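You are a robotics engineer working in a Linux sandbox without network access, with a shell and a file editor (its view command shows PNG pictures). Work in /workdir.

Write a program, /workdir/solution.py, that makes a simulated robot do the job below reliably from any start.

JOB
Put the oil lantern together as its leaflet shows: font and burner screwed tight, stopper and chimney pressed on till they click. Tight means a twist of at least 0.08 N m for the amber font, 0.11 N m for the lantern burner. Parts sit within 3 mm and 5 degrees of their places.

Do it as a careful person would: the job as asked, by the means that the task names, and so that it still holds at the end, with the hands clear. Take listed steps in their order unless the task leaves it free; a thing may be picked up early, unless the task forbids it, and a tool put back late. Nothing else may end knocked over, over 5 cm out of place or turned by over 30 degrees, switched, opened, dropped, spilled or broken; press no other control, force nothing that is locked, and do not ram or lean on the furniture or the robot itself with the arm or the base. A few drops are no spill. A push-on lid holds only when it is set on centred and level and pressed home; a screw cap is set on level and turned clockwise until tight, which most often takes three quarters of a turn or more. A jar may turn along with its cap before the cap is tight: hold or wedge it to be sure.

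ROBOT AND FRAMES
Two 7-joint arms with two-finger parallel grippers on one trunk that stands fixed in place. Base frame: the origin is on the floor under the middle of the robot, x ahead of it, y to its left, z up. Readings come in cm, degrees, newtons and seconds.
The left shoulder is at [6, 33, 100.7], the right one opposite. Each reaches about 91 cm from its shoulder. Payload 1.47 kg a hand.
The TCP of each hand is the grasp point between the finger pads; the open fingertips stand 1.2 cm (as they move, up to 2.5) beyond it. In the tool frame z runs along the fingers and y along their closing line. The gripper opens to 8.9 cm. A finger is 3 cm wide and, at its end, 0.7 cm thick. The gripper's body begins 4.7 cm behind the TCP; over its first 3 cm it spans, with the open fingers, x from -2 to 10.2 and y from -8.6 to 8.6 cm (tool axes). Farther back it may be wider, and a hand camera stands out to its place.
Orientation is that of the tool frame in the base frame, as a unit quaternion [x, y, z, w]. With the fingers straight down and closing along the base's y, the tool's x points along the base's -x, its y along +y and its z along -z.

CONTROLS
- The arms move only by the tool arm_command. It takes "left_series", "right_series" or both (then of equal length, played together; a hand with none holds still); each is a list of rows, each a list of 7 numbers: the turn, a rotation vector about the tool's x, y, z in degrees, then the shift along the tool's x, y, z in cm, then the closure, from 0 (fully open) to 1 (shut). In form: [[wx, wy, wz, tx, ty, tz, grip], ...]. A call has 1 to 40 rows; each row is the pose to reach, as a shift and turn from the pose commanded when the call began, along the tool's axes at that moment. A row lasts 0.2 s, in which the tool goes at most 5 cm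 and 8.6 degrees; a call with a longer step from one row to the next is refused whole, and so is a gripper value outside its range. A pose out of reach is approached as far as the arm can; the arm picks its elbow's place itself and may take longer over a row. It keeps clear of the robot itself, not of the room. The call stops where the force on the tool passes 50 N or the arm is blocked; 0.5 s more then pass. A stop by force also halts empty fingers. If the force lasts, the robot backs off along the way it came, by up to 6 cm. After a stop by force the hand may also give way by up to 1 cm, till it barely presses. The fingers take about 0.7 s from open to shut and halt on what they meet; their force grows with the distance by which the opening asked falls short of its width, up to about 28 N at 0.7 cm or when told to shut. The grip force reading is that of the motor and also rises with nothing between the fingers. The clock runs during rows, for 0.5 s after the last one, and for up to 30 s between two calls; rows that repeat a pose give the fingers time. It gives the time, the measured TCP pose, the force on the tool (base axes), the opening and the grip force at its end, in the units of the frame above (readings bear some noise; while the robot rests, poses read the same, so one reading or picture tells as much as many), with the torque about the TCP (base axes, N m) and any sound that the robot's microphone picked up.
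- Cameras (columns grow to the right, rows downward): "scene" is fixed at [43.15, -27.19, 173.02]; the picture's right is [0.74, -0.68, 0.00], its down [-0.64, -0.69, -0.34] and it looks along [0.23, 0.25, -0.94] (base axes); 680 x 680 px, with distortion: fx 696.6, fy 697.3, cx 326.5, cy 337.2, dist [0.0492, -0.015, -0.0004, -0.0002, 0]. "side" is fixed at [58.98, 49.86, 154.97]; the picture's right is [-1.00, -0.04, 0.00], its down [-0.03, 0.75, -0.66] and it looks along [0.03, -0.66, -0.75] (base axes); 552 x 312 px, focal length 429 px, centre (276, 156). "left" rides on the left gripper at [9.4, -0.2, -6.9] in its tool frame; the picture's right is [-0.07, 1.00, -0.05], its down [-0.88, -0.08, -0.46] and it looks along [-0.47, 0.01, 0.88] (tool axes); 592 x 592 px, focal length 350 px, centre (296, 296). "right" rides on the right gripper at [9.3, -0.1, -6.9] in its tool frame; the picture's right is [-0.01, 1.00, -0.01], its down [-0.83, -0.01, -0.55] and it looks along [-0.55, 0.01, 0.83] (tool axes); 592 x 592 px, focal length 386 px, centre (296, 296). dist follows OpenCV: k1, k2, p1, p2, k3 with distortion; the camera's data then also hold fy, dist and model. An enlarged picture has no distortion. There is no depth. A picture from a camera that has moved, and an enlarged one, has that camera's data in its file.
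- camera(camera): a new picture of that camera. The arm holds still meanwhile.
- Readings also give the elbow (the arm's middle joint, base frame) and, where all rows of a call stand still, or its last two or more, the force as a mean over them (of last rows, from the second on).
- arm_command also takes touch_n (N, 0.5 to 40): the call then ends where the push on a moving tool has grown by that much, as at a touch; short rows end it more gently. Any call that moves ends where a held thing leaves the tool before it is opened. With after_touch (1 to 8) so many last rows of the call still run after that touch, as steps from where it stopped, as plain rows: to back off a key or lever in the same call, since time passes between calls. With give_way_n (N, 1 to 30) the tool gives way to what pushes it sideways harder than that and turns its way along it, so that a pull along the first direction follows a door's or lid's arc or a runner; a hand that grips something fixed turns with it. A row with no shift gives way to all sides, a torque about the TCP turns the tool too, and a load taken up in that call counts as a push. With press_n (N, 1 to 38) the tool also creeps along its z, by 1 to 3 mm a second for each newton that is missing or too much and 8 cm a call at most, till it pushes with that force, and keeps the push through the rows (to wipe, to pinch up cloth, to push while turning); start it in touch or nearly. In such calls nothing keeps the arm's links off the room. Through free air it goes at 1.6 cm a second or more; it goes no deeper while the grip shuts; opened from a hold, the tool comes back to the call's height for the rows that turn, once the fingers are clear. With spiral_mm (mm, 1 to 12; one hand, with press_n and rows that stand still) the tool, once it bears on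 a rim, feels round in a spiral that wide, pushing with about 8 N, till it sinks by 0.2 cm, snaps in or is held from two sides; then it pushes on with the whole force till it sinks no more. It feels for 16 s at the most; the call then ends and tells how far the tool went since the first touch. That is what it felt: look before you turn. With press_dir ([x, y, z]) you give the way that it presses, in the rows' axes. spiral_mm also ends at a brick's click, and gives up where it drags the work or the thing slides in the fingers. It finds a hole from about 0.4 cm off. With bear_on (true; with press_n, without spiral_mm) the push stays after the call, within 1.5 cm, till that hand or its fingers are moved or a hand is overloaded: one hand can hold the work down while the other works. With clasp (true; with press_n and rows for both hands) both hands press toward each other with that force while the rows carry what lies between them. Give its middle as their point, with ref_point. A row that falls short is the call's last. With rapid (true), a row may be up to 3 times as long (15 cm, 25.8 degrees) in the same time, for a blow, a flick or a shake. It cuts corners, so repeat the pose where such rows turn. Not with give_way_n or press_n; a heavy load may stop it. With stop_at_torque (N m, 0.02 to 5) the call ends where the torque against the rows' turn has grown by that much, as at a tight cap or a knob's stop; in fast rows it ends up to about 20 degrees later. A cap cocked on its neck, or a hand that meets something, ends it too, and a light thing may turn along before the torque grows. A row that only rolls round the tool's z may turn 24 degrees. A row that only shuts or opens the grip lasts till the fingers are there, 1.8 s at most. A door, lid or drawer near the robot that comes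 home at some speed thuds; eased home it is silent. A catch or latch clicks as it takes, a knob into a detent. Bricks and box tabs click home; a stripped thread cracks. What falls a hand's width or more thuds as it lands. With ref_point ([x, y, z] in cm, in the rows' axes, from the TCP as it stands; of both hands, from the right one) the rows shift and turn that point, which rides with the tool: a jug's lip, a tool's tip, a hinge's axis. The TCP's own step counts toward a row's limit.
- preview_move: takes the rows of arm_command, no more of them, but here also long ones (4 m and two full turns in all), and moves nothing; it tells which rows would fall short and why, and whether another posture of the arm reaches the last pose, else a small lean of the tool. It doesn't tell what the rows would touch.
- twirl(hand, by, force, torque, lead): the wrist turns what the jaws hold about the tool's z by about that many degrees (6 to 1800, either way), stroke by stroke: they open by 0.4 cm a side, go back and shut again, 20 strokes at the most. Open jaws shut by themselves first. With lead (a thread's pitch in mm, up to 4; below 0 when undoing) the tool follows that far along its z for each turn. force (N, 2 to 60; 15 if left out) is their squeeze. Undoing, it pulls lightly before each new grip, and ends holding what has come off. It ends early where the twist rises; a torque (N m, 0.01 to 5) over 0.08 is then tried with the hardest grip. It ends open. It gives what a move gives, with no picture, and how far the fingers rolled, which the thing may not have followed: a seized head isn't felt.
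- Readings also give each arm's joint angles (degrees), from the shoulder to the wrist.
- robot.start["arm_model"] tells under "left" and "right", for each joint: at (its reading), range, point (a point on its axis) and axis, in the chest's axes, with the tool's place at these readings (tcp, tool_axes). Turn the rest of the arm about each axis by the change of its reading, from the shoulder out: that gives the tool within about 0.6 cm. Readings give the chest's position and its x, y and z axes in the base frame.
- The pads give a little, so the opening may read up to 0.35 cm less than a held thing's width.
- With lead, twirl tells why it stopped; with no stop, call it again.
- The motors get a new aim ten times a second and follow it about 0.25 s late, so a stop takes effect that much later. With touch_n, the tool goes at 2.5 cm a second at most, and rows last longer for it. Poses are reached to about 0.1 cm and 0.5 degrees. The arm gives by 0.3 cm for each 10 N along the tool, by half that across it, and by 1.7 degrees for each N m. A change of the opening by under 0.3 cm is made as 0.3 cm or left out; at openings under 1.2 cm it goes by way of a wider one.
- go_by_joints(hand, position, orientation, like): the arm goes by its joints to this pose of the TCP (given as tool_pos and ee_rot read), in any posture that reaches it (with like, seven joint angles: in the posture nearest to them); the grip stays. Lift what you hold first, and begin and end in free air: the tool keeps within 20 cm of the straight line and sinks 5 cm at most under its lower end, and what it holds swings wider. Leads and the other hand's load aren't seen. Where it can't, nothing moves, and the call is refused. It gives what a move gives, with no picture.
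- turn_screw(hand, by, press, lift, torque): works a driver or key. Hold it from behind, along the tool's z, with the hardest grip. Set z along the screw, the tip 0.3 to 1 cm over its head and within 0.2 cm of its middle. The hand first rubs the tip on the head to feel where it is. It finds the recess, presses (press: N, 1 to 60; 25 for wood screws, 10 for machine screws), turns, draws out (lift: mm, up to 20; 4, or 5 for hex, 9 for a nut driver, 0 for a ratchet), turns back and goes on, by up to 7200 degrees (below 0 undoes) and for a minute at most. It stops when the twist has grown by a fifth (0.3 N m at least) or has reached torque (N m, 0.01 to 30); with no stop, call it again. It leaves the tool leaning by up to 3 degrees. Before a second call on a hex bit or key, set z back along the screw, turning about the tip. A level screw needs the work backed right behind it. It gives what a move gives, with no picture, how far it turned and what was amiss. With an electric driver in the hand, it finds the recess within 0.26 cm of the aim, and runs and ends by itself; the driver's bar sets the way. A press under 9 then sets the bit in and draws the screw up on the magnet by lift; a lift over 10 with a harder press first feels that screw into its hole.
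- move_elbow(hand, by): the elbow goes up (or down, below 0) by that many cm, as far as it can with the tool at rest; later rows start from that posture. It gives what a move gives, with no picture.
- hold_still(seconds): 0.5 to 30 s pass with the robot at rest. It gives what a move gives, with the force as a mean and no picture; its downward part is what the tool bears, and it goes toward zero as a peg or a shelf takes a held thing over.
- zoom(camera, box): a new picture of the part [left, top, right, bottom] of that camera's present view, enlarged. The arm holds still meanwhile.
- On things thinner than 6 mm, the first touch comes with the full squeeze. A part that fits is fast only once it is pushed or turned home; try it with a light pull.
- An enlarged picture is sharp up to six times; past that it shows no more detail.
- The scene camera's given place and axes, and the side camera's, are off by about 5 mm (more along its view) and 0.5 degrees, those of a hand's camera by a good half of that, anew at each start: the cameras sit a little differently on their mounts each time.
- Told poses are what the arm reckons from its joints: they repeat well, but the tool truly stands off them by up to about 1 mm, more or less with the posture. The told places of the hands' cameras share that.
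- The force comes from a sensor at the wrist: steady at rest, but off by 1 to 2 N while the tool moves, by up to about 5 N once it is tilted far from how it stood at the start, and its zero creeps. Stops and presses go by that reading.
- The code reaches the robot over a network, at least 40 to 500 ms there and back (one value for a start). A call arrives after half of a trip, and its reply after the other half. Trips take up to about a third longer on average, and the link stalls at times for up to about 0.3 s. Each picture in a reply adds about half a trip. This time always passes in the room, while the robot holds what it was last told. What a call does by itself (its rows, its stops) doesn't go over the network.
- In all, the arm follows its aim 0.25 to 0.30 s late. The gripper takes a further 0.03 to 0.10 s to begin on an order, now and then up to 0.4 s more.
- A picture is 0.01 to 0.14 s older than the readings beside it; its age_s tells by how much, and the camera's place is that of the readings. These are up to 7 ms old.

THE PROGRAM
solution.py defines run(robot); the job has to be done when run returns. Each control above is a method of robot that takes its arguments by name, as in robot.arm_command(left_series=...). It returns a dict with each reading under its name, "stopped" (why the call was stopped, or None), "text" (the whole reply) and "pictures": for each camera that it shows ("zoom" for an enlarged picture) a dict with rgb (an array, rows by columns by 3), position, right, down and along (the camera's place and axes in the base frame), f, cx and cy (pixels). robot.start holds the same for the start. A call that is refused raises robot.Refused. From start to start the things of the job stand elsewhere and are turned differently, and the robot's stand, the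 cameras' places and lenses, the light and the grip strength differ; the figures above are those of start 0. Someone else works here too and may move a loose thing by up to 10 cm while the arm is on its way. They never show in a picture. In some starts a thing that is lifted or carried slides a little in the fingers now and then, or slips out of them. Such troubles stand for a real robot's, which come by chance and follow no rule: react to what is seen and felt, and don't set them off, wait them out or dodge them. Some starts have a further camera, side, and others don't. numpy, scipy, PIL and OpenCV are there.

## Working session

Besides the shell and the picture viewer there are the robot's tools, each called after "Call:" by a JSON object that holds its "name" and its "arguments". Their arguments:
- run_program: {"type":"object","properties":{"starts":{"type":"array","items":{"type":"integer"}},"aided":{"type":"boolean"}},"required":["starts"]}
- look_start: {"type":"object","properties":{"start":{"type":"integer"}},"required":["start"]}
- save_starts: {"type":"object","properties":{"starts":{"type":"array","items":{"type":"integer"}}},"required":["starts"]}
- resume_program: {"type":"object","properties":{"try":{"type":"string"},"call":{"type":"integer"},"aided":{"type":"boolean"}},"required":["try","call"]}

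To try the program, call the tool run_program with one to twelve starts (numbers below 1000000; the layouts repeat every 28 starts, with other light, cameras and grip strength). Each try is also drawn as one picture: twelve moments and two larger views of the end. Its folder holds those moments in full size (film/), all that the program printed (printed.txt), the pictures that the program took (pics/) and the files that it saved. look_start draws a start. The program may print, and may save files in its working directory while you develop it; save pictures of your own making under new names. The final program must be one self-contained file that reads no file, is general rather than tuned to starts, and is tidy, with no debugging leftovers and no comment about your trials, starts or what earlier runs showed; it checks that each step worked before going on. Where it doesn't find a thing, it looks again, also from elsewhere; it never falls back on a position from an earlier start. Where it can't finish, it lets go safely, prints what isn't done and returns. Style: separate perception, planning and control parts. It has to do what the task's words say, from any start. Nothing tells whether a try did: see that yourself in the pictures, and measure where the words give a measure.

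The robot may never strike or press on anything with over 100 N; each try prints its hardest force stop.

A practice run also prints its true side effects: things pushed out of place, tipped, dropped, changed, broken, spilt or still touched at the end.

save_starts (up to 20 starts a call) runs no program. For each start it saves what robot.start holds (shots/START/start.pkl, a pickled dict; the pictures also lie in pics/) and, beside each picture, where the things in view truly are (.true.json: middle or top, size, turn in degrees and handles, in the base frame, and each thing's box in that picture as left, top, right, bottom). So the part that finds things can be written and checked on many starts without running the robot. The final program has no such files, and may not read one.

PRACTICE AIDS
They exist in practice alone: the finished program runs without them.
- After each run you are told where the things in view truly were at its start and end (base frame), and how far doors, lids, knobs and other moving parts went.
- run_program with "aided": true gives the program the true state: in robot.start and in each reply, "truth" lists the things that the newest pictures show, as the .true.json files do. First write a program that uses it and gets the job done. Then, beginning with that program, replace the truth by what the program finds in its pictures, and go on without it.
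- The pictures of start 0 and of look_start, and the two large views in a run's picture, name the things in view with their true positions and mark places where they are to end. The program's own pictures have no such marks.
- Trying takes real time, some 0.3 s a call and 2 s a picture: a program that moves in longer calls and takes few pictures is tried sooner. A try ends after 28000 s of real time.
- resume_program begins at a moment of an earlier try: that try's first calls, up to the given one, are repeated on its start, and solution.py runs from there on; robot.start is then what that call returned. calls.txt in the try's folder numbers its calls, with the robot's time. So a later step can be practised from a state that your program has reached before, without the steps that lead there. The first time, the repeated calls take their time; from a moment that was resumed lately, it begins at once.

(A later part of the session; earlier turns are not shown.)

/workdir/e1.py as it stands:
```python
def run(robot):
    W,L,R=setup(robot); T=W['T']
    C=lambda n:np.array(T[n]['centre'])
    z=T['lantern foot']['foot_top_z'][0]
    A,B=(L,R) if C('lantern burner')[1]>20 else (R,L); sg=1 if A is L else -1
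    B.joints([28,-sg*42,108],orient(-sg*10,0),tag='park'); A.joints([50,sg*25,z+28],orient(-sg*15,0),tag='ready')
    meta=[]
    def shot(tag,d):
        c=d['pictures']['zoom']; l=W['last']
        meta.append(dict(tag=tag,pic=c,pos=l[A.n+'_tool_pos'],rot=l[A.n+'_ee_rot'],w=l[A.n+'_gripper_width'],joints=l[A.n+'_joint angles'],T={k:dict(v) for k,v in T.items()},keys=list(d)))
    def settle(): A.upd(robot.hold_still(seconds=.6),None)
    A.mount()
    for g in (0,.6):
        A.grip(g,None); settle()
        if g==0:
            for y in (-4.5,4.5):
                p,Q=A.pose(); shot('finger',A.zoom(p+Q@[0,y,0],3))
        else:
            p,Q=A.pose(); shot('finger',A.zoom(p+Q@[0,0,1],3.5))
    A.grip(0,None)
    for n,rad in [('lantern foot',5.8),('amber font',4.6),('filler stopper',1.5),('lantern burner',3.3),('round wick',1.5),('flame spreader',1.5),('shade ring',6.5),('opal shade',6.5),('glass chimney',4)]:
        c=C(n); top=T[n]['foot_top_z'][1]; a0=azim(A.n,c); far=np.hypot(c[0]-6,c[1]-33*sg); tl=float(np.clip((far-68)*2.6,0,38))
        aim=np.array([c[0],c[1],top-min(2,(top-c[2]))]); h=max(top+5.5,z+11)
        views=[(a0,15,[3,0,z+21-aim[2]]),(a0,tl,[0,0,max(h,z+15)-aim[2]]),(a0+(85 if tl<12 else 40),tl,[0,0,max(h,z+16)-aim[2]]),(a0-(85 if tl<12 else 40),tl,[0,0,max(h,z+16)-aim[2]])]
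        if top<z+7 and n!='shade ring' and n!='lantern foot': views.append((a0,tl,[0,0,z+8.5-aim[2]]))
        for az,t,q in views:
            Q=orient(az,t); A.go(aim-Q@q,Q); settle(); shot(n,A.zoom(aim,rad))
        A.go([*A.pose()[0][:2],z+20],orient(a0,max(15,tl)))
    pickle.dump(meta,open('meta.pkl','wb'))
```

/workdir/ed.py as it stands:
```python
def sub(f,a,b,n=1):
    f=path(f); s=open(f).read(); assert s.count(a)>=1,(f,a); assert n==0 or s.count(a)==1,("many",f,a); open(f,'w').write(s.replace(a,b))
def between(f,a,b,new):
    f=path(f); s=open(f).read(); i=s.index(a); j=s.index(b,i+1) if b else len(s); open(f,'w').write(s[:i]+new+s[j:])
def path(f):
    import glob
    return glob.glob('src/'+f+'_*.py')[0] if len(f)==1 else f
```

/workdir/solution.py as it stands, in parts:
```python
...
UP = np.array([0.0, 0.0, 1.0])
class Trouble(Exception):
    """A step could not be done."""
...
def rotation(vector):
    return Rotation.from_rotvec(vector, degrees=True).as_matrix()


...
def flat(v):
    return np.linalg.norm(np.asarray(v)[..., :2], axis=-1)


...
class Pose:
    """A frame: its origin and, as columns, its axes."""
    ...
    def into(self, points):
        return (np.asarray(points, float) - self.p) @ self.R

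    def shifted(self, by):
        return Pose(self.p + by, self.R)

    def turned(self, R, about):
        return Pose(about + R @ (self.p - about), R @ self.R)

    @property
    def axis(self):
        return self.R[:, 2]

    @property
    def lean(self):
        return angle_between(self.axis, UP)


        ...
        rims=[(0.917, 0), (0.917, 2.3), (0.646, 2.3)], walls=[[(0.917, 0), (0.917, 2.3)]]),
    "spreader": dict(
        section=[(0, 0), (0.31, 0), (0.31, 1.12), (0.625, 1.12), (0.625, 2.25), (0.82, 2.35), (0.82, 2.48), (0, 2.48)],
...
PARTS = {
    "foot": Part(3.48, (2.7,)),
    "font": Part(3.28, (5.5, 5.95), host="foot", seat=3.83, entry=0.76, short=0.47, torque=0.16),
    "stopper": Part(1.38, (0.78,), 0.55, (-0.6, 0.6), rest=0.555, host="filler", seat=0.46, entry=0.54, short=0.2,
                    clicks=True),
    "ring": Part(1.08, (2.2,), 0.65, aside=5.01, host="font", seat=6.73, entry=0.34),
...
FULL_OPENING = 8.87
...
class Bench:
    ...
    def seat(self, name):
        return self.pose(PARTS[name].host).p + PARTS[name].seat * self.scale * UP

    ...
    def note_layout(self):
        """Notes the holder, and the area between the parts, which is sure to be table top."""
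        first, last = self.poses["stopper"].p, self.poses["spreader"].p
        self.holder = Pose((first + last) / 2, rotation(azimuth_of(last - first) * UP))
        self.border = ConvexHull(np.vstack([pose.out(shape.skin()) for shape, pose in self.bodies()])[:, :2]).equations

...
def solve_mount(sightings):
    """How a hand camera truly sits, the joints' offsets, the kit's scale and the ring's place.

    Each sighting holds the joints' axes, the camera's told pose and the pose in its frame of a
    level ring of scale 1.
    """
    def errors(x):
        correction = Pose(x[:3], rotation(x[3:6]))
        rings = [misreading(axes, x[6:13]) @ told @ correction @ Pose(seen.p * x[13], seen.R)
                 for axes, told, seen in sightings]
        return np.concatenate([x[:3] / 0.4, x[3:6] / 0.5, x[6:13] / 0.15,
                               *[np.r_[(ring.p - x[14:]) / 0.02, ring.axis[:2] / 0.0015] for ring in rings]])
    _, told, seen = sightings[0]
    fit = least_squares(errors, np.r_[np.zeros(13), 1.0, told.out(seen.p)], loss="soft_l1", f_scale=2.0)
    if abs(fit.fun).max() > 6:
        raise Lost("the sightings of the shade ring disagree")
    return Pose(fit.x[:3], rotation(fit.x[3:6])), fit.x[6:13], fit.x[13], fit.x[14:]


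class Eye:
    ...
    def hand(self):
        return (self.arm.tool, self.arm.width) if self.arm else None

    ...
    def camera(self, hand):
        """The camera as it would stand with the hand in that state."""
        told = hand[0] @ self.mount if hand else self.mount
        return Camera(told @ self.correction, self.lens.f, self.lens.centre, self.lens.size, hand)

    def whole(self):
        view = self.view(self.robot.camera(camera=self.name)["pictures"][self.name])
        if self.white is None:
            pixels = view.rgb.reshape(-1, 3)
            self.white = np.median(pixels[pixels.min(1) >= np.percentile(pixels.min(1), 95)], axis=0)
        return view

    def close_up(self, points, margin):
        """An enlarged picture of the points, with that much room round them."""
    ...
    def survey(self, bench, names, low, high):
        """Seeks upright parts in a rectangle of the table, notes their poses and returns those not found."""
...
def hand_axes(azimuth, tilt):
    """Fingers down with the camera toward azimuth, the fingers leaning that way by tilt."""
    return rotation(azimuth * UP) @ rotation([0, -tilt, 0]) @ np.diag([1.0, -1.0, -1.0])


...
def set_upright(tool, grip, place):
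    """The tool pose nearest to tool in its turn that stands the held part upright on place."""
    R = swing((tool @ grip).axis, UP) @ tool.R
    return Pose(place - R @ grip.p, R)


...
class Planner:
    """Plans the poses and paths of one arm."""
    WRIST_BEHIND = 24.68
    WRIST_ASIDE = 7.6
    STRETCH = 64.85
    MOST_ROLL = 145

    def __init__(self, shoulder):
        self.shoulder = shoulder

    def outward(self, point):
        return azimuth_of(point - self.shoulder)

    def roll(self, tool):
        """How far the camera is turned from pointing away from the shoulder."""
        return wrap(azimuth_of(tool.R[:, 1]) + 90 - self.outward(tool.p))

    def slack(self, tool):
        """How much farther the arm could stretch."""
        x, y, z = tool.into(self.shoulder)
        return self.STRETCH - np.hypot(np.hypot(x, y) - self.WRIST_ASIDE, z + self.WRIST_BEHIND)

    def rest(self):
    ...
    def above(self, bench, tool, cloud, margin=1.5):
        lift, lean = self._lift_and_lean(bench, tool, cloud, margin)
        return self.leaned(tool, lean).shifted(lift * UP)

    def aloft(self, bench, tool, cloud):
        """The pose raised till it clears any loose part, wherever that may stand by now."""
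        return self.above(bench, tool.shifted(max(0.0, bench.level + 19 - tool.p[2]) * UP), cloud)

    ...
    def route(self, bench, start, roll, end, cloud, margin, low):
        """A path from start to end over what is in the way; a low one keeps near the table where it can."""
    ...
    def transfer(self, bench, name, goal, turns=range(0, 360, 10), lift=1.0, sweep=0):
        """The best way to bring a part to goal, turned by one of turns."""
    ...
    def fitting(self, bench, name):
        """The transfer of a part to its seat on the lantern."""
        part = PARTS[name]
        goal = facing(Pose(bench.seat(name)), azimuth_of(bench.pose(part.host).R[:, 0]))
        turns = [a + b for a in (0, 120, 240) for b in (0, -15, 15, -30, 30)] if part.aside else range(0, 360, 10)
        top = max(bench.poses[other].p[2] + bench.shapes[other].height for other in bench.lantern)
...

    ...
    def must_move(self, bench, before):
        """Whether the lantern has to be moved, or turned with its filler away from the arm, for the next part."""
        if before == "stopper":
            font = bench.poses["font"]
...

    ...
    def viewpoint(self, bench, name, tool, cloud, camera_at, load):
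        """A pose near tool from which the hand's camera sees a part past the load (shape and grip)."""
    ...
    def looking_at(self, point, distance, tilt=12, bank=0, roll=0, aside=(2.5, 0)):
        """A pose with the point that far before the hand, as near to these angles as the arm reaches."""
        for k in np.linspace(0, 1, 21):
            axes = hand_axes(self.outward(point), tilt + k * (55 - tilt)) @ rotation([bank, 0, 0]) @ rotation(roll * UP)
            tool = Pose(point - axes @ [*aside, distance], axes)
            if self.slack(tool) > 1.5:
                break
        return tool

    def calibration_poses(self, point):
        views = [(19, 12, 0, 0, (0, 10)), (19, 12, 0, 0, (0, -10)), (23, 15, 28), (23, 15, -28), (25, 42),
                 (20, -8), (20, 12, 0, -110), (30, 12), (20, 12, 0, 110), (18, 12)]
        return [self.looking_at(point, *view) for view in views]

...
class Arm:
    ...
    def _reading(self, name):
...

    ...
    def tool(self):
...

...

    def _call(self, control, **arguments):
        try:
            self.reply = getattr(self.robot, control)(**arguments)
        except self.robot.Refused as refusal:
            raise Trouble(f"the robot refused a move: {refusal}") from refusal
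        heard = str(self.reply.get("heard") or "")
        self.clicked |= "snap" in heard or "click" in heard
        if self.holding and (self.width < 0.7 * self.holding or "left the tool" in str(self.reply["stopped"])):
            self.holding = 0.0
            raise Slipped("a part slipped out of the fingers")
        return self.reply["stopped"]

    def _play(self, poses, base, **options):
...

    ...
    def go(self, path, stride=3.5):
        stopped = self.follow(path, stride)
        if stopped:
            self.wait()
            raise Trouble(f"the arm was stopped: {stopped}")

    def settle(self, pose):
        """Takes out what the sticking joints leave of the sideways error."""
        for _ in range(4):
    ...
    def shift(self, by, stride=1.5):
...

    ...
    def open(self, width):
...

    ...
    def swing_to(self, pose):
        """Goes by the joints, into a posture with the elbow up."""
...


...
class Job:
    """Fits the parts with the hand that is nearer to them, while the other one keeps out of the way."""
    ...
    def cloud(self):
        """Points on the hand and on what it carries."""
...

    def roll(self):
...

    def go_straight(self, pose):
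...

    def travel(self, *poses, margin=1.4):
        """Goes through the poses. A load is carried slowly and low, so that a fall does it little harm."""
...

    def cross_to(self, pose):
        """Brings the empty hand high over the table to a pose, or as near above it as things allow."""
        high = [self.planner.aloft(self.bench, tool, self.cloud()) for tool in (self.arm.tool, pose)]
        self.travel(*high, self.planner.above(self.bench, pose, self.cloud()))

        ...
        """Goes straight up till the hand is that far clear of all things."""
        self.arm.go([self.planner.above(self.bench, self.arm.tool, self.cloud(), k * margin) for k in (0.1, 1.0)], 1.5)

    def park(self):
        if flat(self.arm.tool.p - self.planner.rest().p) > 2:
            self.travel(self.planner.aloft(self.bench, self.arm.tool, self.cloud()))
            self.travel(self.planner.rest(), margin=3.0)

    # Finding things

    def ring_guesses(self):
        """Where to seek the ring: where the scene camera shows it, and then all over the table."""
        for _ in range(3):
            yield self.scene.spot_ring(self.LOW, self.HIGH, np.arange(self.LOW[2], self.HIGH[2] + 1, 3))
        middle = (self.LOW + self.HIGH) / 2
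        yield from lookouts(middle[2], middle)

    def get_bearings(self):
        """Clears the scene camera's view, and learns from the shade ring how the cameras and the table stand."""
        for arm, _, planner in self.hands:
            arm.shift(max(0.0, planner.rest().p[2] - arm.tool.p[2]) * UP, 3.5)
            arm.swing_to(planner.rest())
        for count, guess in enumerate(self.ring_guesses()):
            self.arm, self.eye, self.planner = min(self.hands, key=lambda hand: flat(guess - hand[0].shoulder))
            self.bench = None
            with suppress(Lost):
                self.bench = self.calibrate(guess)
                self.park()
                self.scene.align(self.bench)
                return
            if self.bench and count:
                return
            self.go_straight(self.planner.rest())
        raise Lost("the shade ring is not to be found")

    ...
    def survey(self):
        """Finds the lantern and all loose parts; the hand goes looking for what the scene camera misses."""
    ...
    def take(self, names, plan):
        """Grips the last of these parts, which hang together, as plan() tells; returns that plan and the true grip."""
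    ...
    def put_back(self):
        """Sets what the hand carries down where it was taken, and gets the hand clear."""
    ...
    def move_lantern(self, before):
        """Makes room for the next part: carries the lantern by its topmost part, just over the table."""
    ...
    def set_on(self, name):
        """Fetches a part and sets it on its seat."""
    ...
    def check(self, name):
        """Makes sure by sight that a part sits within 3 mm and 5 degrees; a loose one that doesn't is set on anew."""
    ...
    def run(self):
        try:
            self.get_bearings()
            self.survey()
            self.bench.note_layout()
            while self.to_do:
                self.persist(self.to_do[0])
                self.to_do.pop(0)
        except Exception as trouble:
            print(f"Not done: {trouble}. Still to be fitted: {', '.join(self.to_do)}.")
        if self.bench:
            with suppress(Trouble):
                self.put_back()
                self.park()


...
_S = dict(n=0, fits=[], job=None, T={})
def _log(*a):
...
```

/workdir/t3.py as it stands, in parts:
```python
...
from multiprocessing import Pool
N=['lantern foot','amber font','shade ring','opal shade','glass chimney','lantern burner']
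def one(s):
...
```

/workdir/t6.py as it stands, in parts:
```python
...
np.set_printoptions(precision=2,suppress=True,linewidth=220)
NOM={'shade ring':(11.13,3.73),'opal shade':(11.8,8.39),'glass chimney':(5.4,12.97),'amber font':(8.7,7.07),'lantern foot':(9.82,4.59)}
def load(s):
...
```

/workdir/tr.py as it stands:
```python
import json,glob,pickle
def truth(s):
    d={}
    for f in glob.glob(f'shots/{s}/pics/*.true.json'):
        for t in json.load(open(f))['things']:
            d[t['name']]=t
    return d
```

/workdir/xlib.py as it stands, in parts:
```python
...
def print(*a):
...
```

```bash
cd /workdir && for s in 25 26; do grep ' q ' runs/024_start$s/log.txt | grep -v 'settle\|open\|grip\|wait\|shift' | sed 's/ F .* q / q /' | cut -c1-130; done
```

```text
    #2 5.40 get_bearings/swing_to  [ 27.96  42.   108.23] q -23 -47 0 136 0 91 -12 
    #4 10.10 get_bearings/swing_to  [ 27.99 -42.05 108.17] q -23 -47 0 136 0 91 -12 
    #6 16.40 calibrate/go_straight 15 [ 46.16 -16.39 105.75] q -7 -20 25 123 10 63 -8 
    #9 20.80 calibrate/go_straight 11 [47.31 -6.41 94.36] q -5 -2 38 127 -1 43 13 
    #11 24.70 calibrate/go_straight 12 [ 54.49 -25.19  94.28] q -14 -2 22 127 5 43 -16 
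    #13 28.10 calibrate/go_straight 10 [ 51.21 -27.08  94.75] q -19 -1 13 125 36 61 -50 
    #15 32.40 calibrate/go_straight 14 [43.55 -6.99 94.7 ] q -42 -23 84 127 -9 53 30 
    #17 38.10 calibrate/go_straight 12 [ 37.27 -21.02  92.7 ] q 40 -53 -39 176 -73 19 46 
    #19 42.20 calibrate/go_straight 13 [ 54.82 -14.16  95.86] q 69 29 -61 94 24 79 -17 
    #21 47.90 calibrate/go_straight 21 [ 52.3  -17.75  95.45] q 81 -8 -61 126 -9 45 -105 
    #23 53.50 calibrate/go_straight 21 [ 46.43 -17.42 104.61] q 59 -22 -33 125 -15 61 11 
    #25 59.10 calibrate/go_straight 21 [ 50.64 -13.42  95.4 ] q 49 -4 -25 126 -3 45 115 
    #27 64.70 calibrate/go_straight 21 [ 48.84 -16.52  92.86] q 55 -8 -34 135 -7 40 5 
    #29 66.80 park/travel 3 [ 48.88 -16.52  93.27] q 55 -9 -34 134 -7 41 6 
    #30 70.90 park/travel 17 [ 28.19 -42.06 108.15] q 27 -56 -26 134 -22 98 17 
    #45 83.10 cross_to/travel 24 [ 72.57 -21.94  82.09] q 28 54 -32 66 28 66 -13 
    #50 85.80 reach_down/travel 3 [ 72.53 -21.88  81.51] q 28 54 -31 66 28 65 -13 
    #53 92.30 reach_down/lower 7 [ 72.51 -21.9   79.56] q 28 56 -31 67 28 63 -13 
    #56 98.10 move_lantern/travel 7 [ 71.05 -21.95  80.26] q 30 52 -31 73 27 61 -14 
    #57 100.50 move_lantern/lower 15 [ 71.06 -21.95  79.58] q 29 52 -31 73 28 61 -14 stopped in row 9 (right hand): the force on t
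    #63 109.90 let_go/rise 8 [ 71.08 -21.9   81.72] q 29 51 -31 72 26 63 -14 
    #68 117.40 cross_to/travel 21 [ 73.79 -37.05  85.41] q 18 56 -40 61 33 73 38 
    #71 119.50 reach_down/travel 3 [ 73.73 -37.13  84.55] q 18 56 -40 62 33 72 37 
    #72 121.60 reach_down/lower 7 [ 73.78 -37.1   82.43] q 19 58 -41 63 36 70 36 
    #75 131.20 set_on/travel 26 [ 71.05 -26.86  87.92] q 17 42 -17 71 13 67 -91 
    #78 134.20 insert/travel 9 [ 70.98 -21.97  87.48] q 20 43 -16 70 12 67 -86 
    #80 139.00 insert/lower 13 [ 70.99 -21.92  86.93] q 20 44 -16 69 12 67 -86 stopped in row 10 (right hand): the force on the to
    #82 147.20 set_on/turn 32 [ 71.1  -21.9   86.86] q 34 49 -39 69 30 70 64 
    #86 153.00 let_go/rise 8 [ 71.2  -21.88  89.78] q 33 48 -40 68 29 73 64 
    #87 154.20 let_go/rise 3 [ 71.2  -21.86  89.91] q 33 47 -40 67 29 73 65 
    #88 156.30 park/travel 7 [ 71.18 -21.83  93.23] q 32 46 -40 64 28 77 66 
    #89 161.20 park/travel 21 [ 28.08 -41.9  108.47] q 38 -61 -30 133 -27 103 26 
    #2 5.80 get_bearings/swing_to  [ 28.01  41.98 108.19] q -22 -47 0 136 0 91 -12 
    #4 10.30 get_bearings/swing_to  [ 27.98 -41.99 108.21] q -23 -47 0 136 0 91 -13 
    #6 16.80 calibrate/go_straight 16 [ 49.9  -16.87 105.83] q -8 -13 26 118 7 62 -5 
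    #9 21.10 calibrate/go_straight 11 [50.9  -5.81 94.02] q -2 5 35 120 -8 44 17 
    #11 24.90 calibrate/go_straight 12 [ 57.79 -24.49  94.11] q -15 4 24 120 0 44 -12 
    #13 28.40 calibrate/go_straight 10 [ 54.64 -26.58  94.52] q -24 5 20 118 34 60 -47 
    #15 32.60 calibrate/go_straight 14 [47.13 -6.31 94.55] q -18 12 68 117 -47 68 55 
    #17 36.30 calibrate/go_straight 12 [ 40.6  -20.25  92.4 ] q 19 -35 1 176 1 -2 0 
    #19 40.30 calibrate/go_straight 13 [ 58.27 -13.75  95.76] q 18 23 1 85 0 78 0 
    #21 45.90 calibrate/go_straight 21 [ 55.76 -17.12  95.28] q 7 2 9 120 0 45 -112 
    #23 51.60 calibrate/go_straight 21 [ 50.05 -16.82 104.4 ] q 7 -11 12 119 3 59 -2 
    #25 57.20 calibrate/go_straight 21 [ 54.09 -12.69  95.24] q 6 2 16 119 -2 45 114 
    #27 62.80 calibrate/go_straight 21 [ 52.25 -15.99  92.62] q 2 0 17 128 0 40 0 
    #29 65.70 park/travel 7 [ 52.2  -16.02  93.69] q 2 -1 17 127 0 42 0 
    #30 69.80 park/travel 17 [ 28.03 -42.1  108.06] q -14 -47 -5 136 -3 90 -7 
    #45 81.70 cross_to/travel 25 [ 75.31 -18.77  82.27] q 7 61 9 46 -8 72 4 
    #47 85.00 cross_to/travel 12 [ 69.98 -19.87  92.85] q 2 29 11 87 -6 51 3 
    #49 89.70 cross_to/travel 18 [ 72.4  -21.8   93.34] q -9 35 25 80 -17 55 -72 
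    #51 96.20 cross_to/travel 28 [ 71.51 -17.03  93.33] q 16 33 -3 80 1 54 81 
    #53 97.80 let_go/rise 3 [ 71.51 -17.02  93.33] q 16 33 -3 80 1 54 81 
    #54 99.00 park/travel 3 [ 71.5  -17.03  93.64] q 16 32 -3 80 1 54 81 
    #55 103.90 park/travel 21 [ 28.02 -42.07 108.25] q 2 -49 -14 135 -10 92 2 
    #68 115.20 cross_to/travel 27 [ 78.7  -11.71  82.53] q 16 58 0 55 1 50 -4 
    #72 117.30 reach_down/travel 3 [ 78.6  -11.39  82.  ] q 16 58 0 57 1 49 -4 
    #74 121.60 reach_down/lower 7 [ 78.66 -11.48  80.11] q 16 60 0 56 1 48 -4 
    #77 128.40 move_lantern/travel 11 [ 69.89 -16.82  80.78] q 18 37 -4 95 2 31 3 
    #78 130.80 move_lantern/lower 15 [ 69.92 -16.93  80.14] q 18 38 -4 96 2 30 3 stopped in row 9 (right hand): the force on the t
    #83 138.90 let_go/rise 8 [ 69.87 -16.86  82.27] q 18 36 -4 95 2 32 3 
    #87 144.10 cross_to/travel 18 [79.74  2.92 86.07] q 25 63 0 48 -1 38 1 
    #91 146.50 reach_down/travel 3 [79.72  2.95 85.24] q 25 63 1 49 -1 36 1 
    #92 148.50 reach_down/lower 7 [79.73  2.94 83.03] q 25 65 1 50 -1 34 1 
    #95 157.80 set_on/travel 23 [ 70.1  -26.32  87.76] q -29 46 38 78 3 62 -92 
    #98 161.10 insert/travel 11 [ 69.98 -17.33  88.08] q -21 46 38 80 3 56 -84 
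    #100 166.40 insert/lower 13 [ 70.   -17.39  87.41] q -21 47 38 79 3 56 -85 stopped in row 12 (right hand): the force on the to
    #102 174.60 set_on/turn 32 [ 69.83 -16.31  87.36] q 50 52 -42 72 2 64 90 
    #105 179.40 let_go/rise 9 [ 69.79 -16.31  90.41] q 50 50 -42 70 1 67 89 
    #106 180.60 let_go/rise 3 [ 69.78 -16.32  90.4 ] q 50 50 -42 70 1 67 89 
    #107 182.70 park/travel 7 [ 69.84 -16.4   93.62] q 49 48 -42 67 0 71 88 
    #108 187.60 park/travel 21 [ 27.86 -41.9  107.98] q 49 -68 -33 133 -31 108 35 
```

```bash
cd /workdir
python3 - <<'E'
from ed import *
sub('f','''    STRETCH = 64.85
''','''    STRETCHED = 64.85
    FOLDED = 15.0
''')
sub('f','''        """How much farther the arm could stretch."""
        x, y, z = tool.into(self.shoulder)
        return self.STRETCH - np.hypot(np.hypot(x, y) - self.WRIST_ASIDE, z + self.WRIST_BEHIND)
''','''        """How much farther the arm could stretch or fold."""
        x, y, z = tool.into(self.shoulder)
        span = np.hypot(np.hypot(x, y) - self.WRIST_ASIDE, z + self.WRIST_BEHIND)
        return min(self.STRETCHED - span, span - self.FOLDED)
''')
between('f','        for k in np.linspace(0, 1, 21):','    def calibration_poses','''        tools = []
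        for lean in sorted(range(-10, 56), key=lambda lean: abs(lean - tilt)):
            axes = hand_axes(self.outward(point), lean) @ rotation([bank, 0, 0]) @ rotation(roll * UP)
            tools.append(Pose(point - axes @ [*aside, distance], axes))
        return max(tools, key=lambda tool: min(self.slack(tool), 1.5))

''')
sub('g','''            raise Trouble(f"the arm was stopped: {stopped}")
''','''            raise Trouble(f"the arm was stopped: {stopped}")
        if np.linalg.norm(self.tool.p - path[-1].p) > 1.5:
            raise Trouble("the arm fell short of its aim")
''')
sub('g','''    def _call(''','''    @property
    def elbow_swing(self):
        return abs(self._reading("joint angles")[2])

    def _call(''')
between('h','    def park(self):','    # Finding things','''    def park(self):
        """Takes the arm out of the scene camera's view, and brings its elbow back up."""
        rest = self.planner.rest()
        if flat(self.arm.tool.p - rest.p) > 2:
            if self.bench:
                with suppress(Trouble):
                    self.travel(self.planner.aloft(self.bench, self.arm.tool, self.cloud()))
                self.travel(rest, margin=3.0)
            else:
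                self.go_straight(rest)
            self.arm.swing_to(rest)

''')
sub('h','''        high = [self.planner.aloft''','''        if self.arm.elbow_swing > 60:
            self.park()
        high = [self.planner.aloft''')
sub('h','''            with suppress(Lost):
                self.bench = self.calibrate''','''            with suppress(Trouble):
                self.bench = self.calibrate''')
sub('h','''            self.go_straight(self.planner.rest())
        raise''','''            self.park()
        raise''')
E
./build; cat > e_drop.py <<'E'

# ---- dataset of dropped parts
TN = dict(foot='lantern foot', font='amber font', stopper='filler stopper', ring='shade ring', burner='lantern burner', wick='round wick', spreader='flame spreader', chimney='glass chimney', shade='opal shade')
def _exp(job):
    job.get_bearings(); job.survey(); b = job.bench; b.note_layout(); arm = job.arm
    seed = int(abs(b.poses['font'].p[0]) * 1000); rng = np.random.default_rng(seed)
    key = tuple(np.round(_S['T0']['lantern foot']['centre'][:2]).astype(int)); kind = KINDS[min(KINDS, key=lambda k: np.hypot(*np.subtract(k, _S['T0']['amber font']['centre'][:2])))]
    fitted, high = dict(A=([], ['font']), B=(['font'], ['stopper', 'ring']), C=(['font', 'ring'], ['burner']), D=(['font', 'ring', 'burner'], ['wick', 'spreader', 'chimney', 'shade']))[kind[0]]
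    data = []
    if job.planner.must_move(b, 'font'):
        for _ in range(3):
            try: job.move_lantern('font'); break
            except Trouble: job.put_back(); job.survey()
    for n in fitted:
        for _ in range(3):
            try: job.set_on(n); break
            except Trouble: job.put_back(); job.survey()
    P = lambda p: (p.p.copy(), p.R.copy())
    for n in high + [n for n in ('wick', 'spreader', 'stopper', 'burner', 'ring', 'chimney', 'shade') if n not in high + fitted]:
        try:
            if n in high:
                tr, grip = job.take([n], lambda: job.planner.fitting(b, n))
                end = job.planner.viewpoint(b, PARTS[n].host, set_upright(tr.place, grip, b.seat(n)), job.cloud(), lambda tool: job.eye.camera((tool, arm.width)), (b.shapes[n], grip))
                f = float(kind[1:])
            else:
                tr, grip = job.take([n], lambda: job.planner.transfer(b, n, b.poses[n]))
                end = job.planner.above(b, arm.tool.shifted((b.poses['foot'].p - job.taken[n].p) * [1, 1, 0]), job.cloud()); f = rng.uniform(.15, .55)
            arm.shift(UP, .6)
            path = job.planner.route(b, arm.tool, job.roll(), end, job.cloud(), 1.4, True)
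            L = np.cumsum([0] + [np.linalg.norm(p.p - q.p) for p, q in zip(path, path[1:])]); k = max(2, int(np.searchsorted(L, f * L[-1] - 1e-6)) + 1)
            arm.go(path[:k], 2.2); at = (arm.tool @ grip).p
            w = arm.width; arm.holding = 0; arm.closure = max(0, 1 - (w + 1.0) / FULL_OPENING)
            nxt = path[min(k + 4, len(path) - 1)]
            t0 = arm.tool; d = nxt.p - t0.p; d *= min(1, 6 / (np.linalg.norm(d) + 1e-6))
            arm._play([t0.shifted(d * j / 3) for j in (1, 2, 3)], t0)
        except Trouble as e:
            _log('!! exp', e); at = arm.tool.p
            if not isinstance(e, Slipped): job.put_back(); continue
        job.taken = {}
        try:
            job.park(); views = {}
            def keep(tag, v): views[tag] = dict(crc=_z.crc32(v.rgb.tobytes()), jpg=None if tag != 'whole' else cv2.imencode('.png', v.rgb)[1], cam=P(v.pose), f=v.f, c=v.centre, hand=v.hand and (P(v.hand[0]), v.hand[1]))
            _S['T'].pop(TN[n], None); keep('whole', job.scene.whole()); job.scene.robot.camera(camera='side'); t = _S['T'].get(TN[n])
            _log('DROP', kind, n, 'from', at - b.level * UP, 'to', t and np.array(t['centre']) - b.level * UP, 'tilt', t and t['tilt'], 'foot', b.poses['foot'].p[:2])
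            if t is None or t['centre'][2] < b.level: continue
            c = np.array(t['centre']); r = np.hypot(b.shapes[n].radius, b.shapes[n].height / 2)
            keep('tile', job.scene.close_up((c + rng.uniform(-8, 8, 3) * [1, 1, 0])[None], 10 + r)); keep('zoom', job.scene.close_up(c[None], r + 2))
            arm.open(6)
            for tag, dist, bank, span in (('far', 25, 0, 9), ('l', 14, 25, 1.5), ('r', 14, -25, 1.5)):
                job.cross_to(job.planner.aloft(b, job.planner.looking_at(c, dist, bank=bank), job.cloud())); keep(tag, job.eye.close_up((c + rng.uniform(-.6, .6, 3) * span * [1, 1, 0])[None], r + span))
            data.append(dict(name=n, truth=_S['T'][TN[n]], views=views, poses={k: P(p) for k, p in b.poses.items()}, lantern=list(b.lantern), holder=P(b.holder), scale=b.scale, level=b.level, border=b.border, at=at, shoulder=arm.shoulder))
            _pk.dump(data, open('drops.pkl', 'wb'))
        except Trouble as e: _log('!! exp', e)
Job.run = _exp
_run2 = run
def run(robot):
    _S['T0'] = {t['name']: t for t in robot.start['truth']}
    _run2(robot)
E
python3 - <<'E'
from tr import *
K=dict(zip([1,3,5,6,7,9,10,12,14,25,16,17],'A.6 A.8 A1 B.7 B1 B1 C.8 C1 C1 D.7 D1 D1'.split()))
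open('solution.py','a').write(open('e_drop.py').read()+'KINDS = %r\n'%{tuple(truth(s)['amber font']['centre'][:2]):k for s,k in K.items()})
print(truth(1)['lantern burner'])
E
python3 -c "import solution"
```

```text
{'name': 'lantern burner', 'centre': [55.9, 5.1, 76.4], 'size': [4.9, 5.7, 5.5], 'yaw': -98.0, 'tilt': 0, 'foot_top_z': [73.6, 79.1], 'box': [267, 270, 318, 332]}
```

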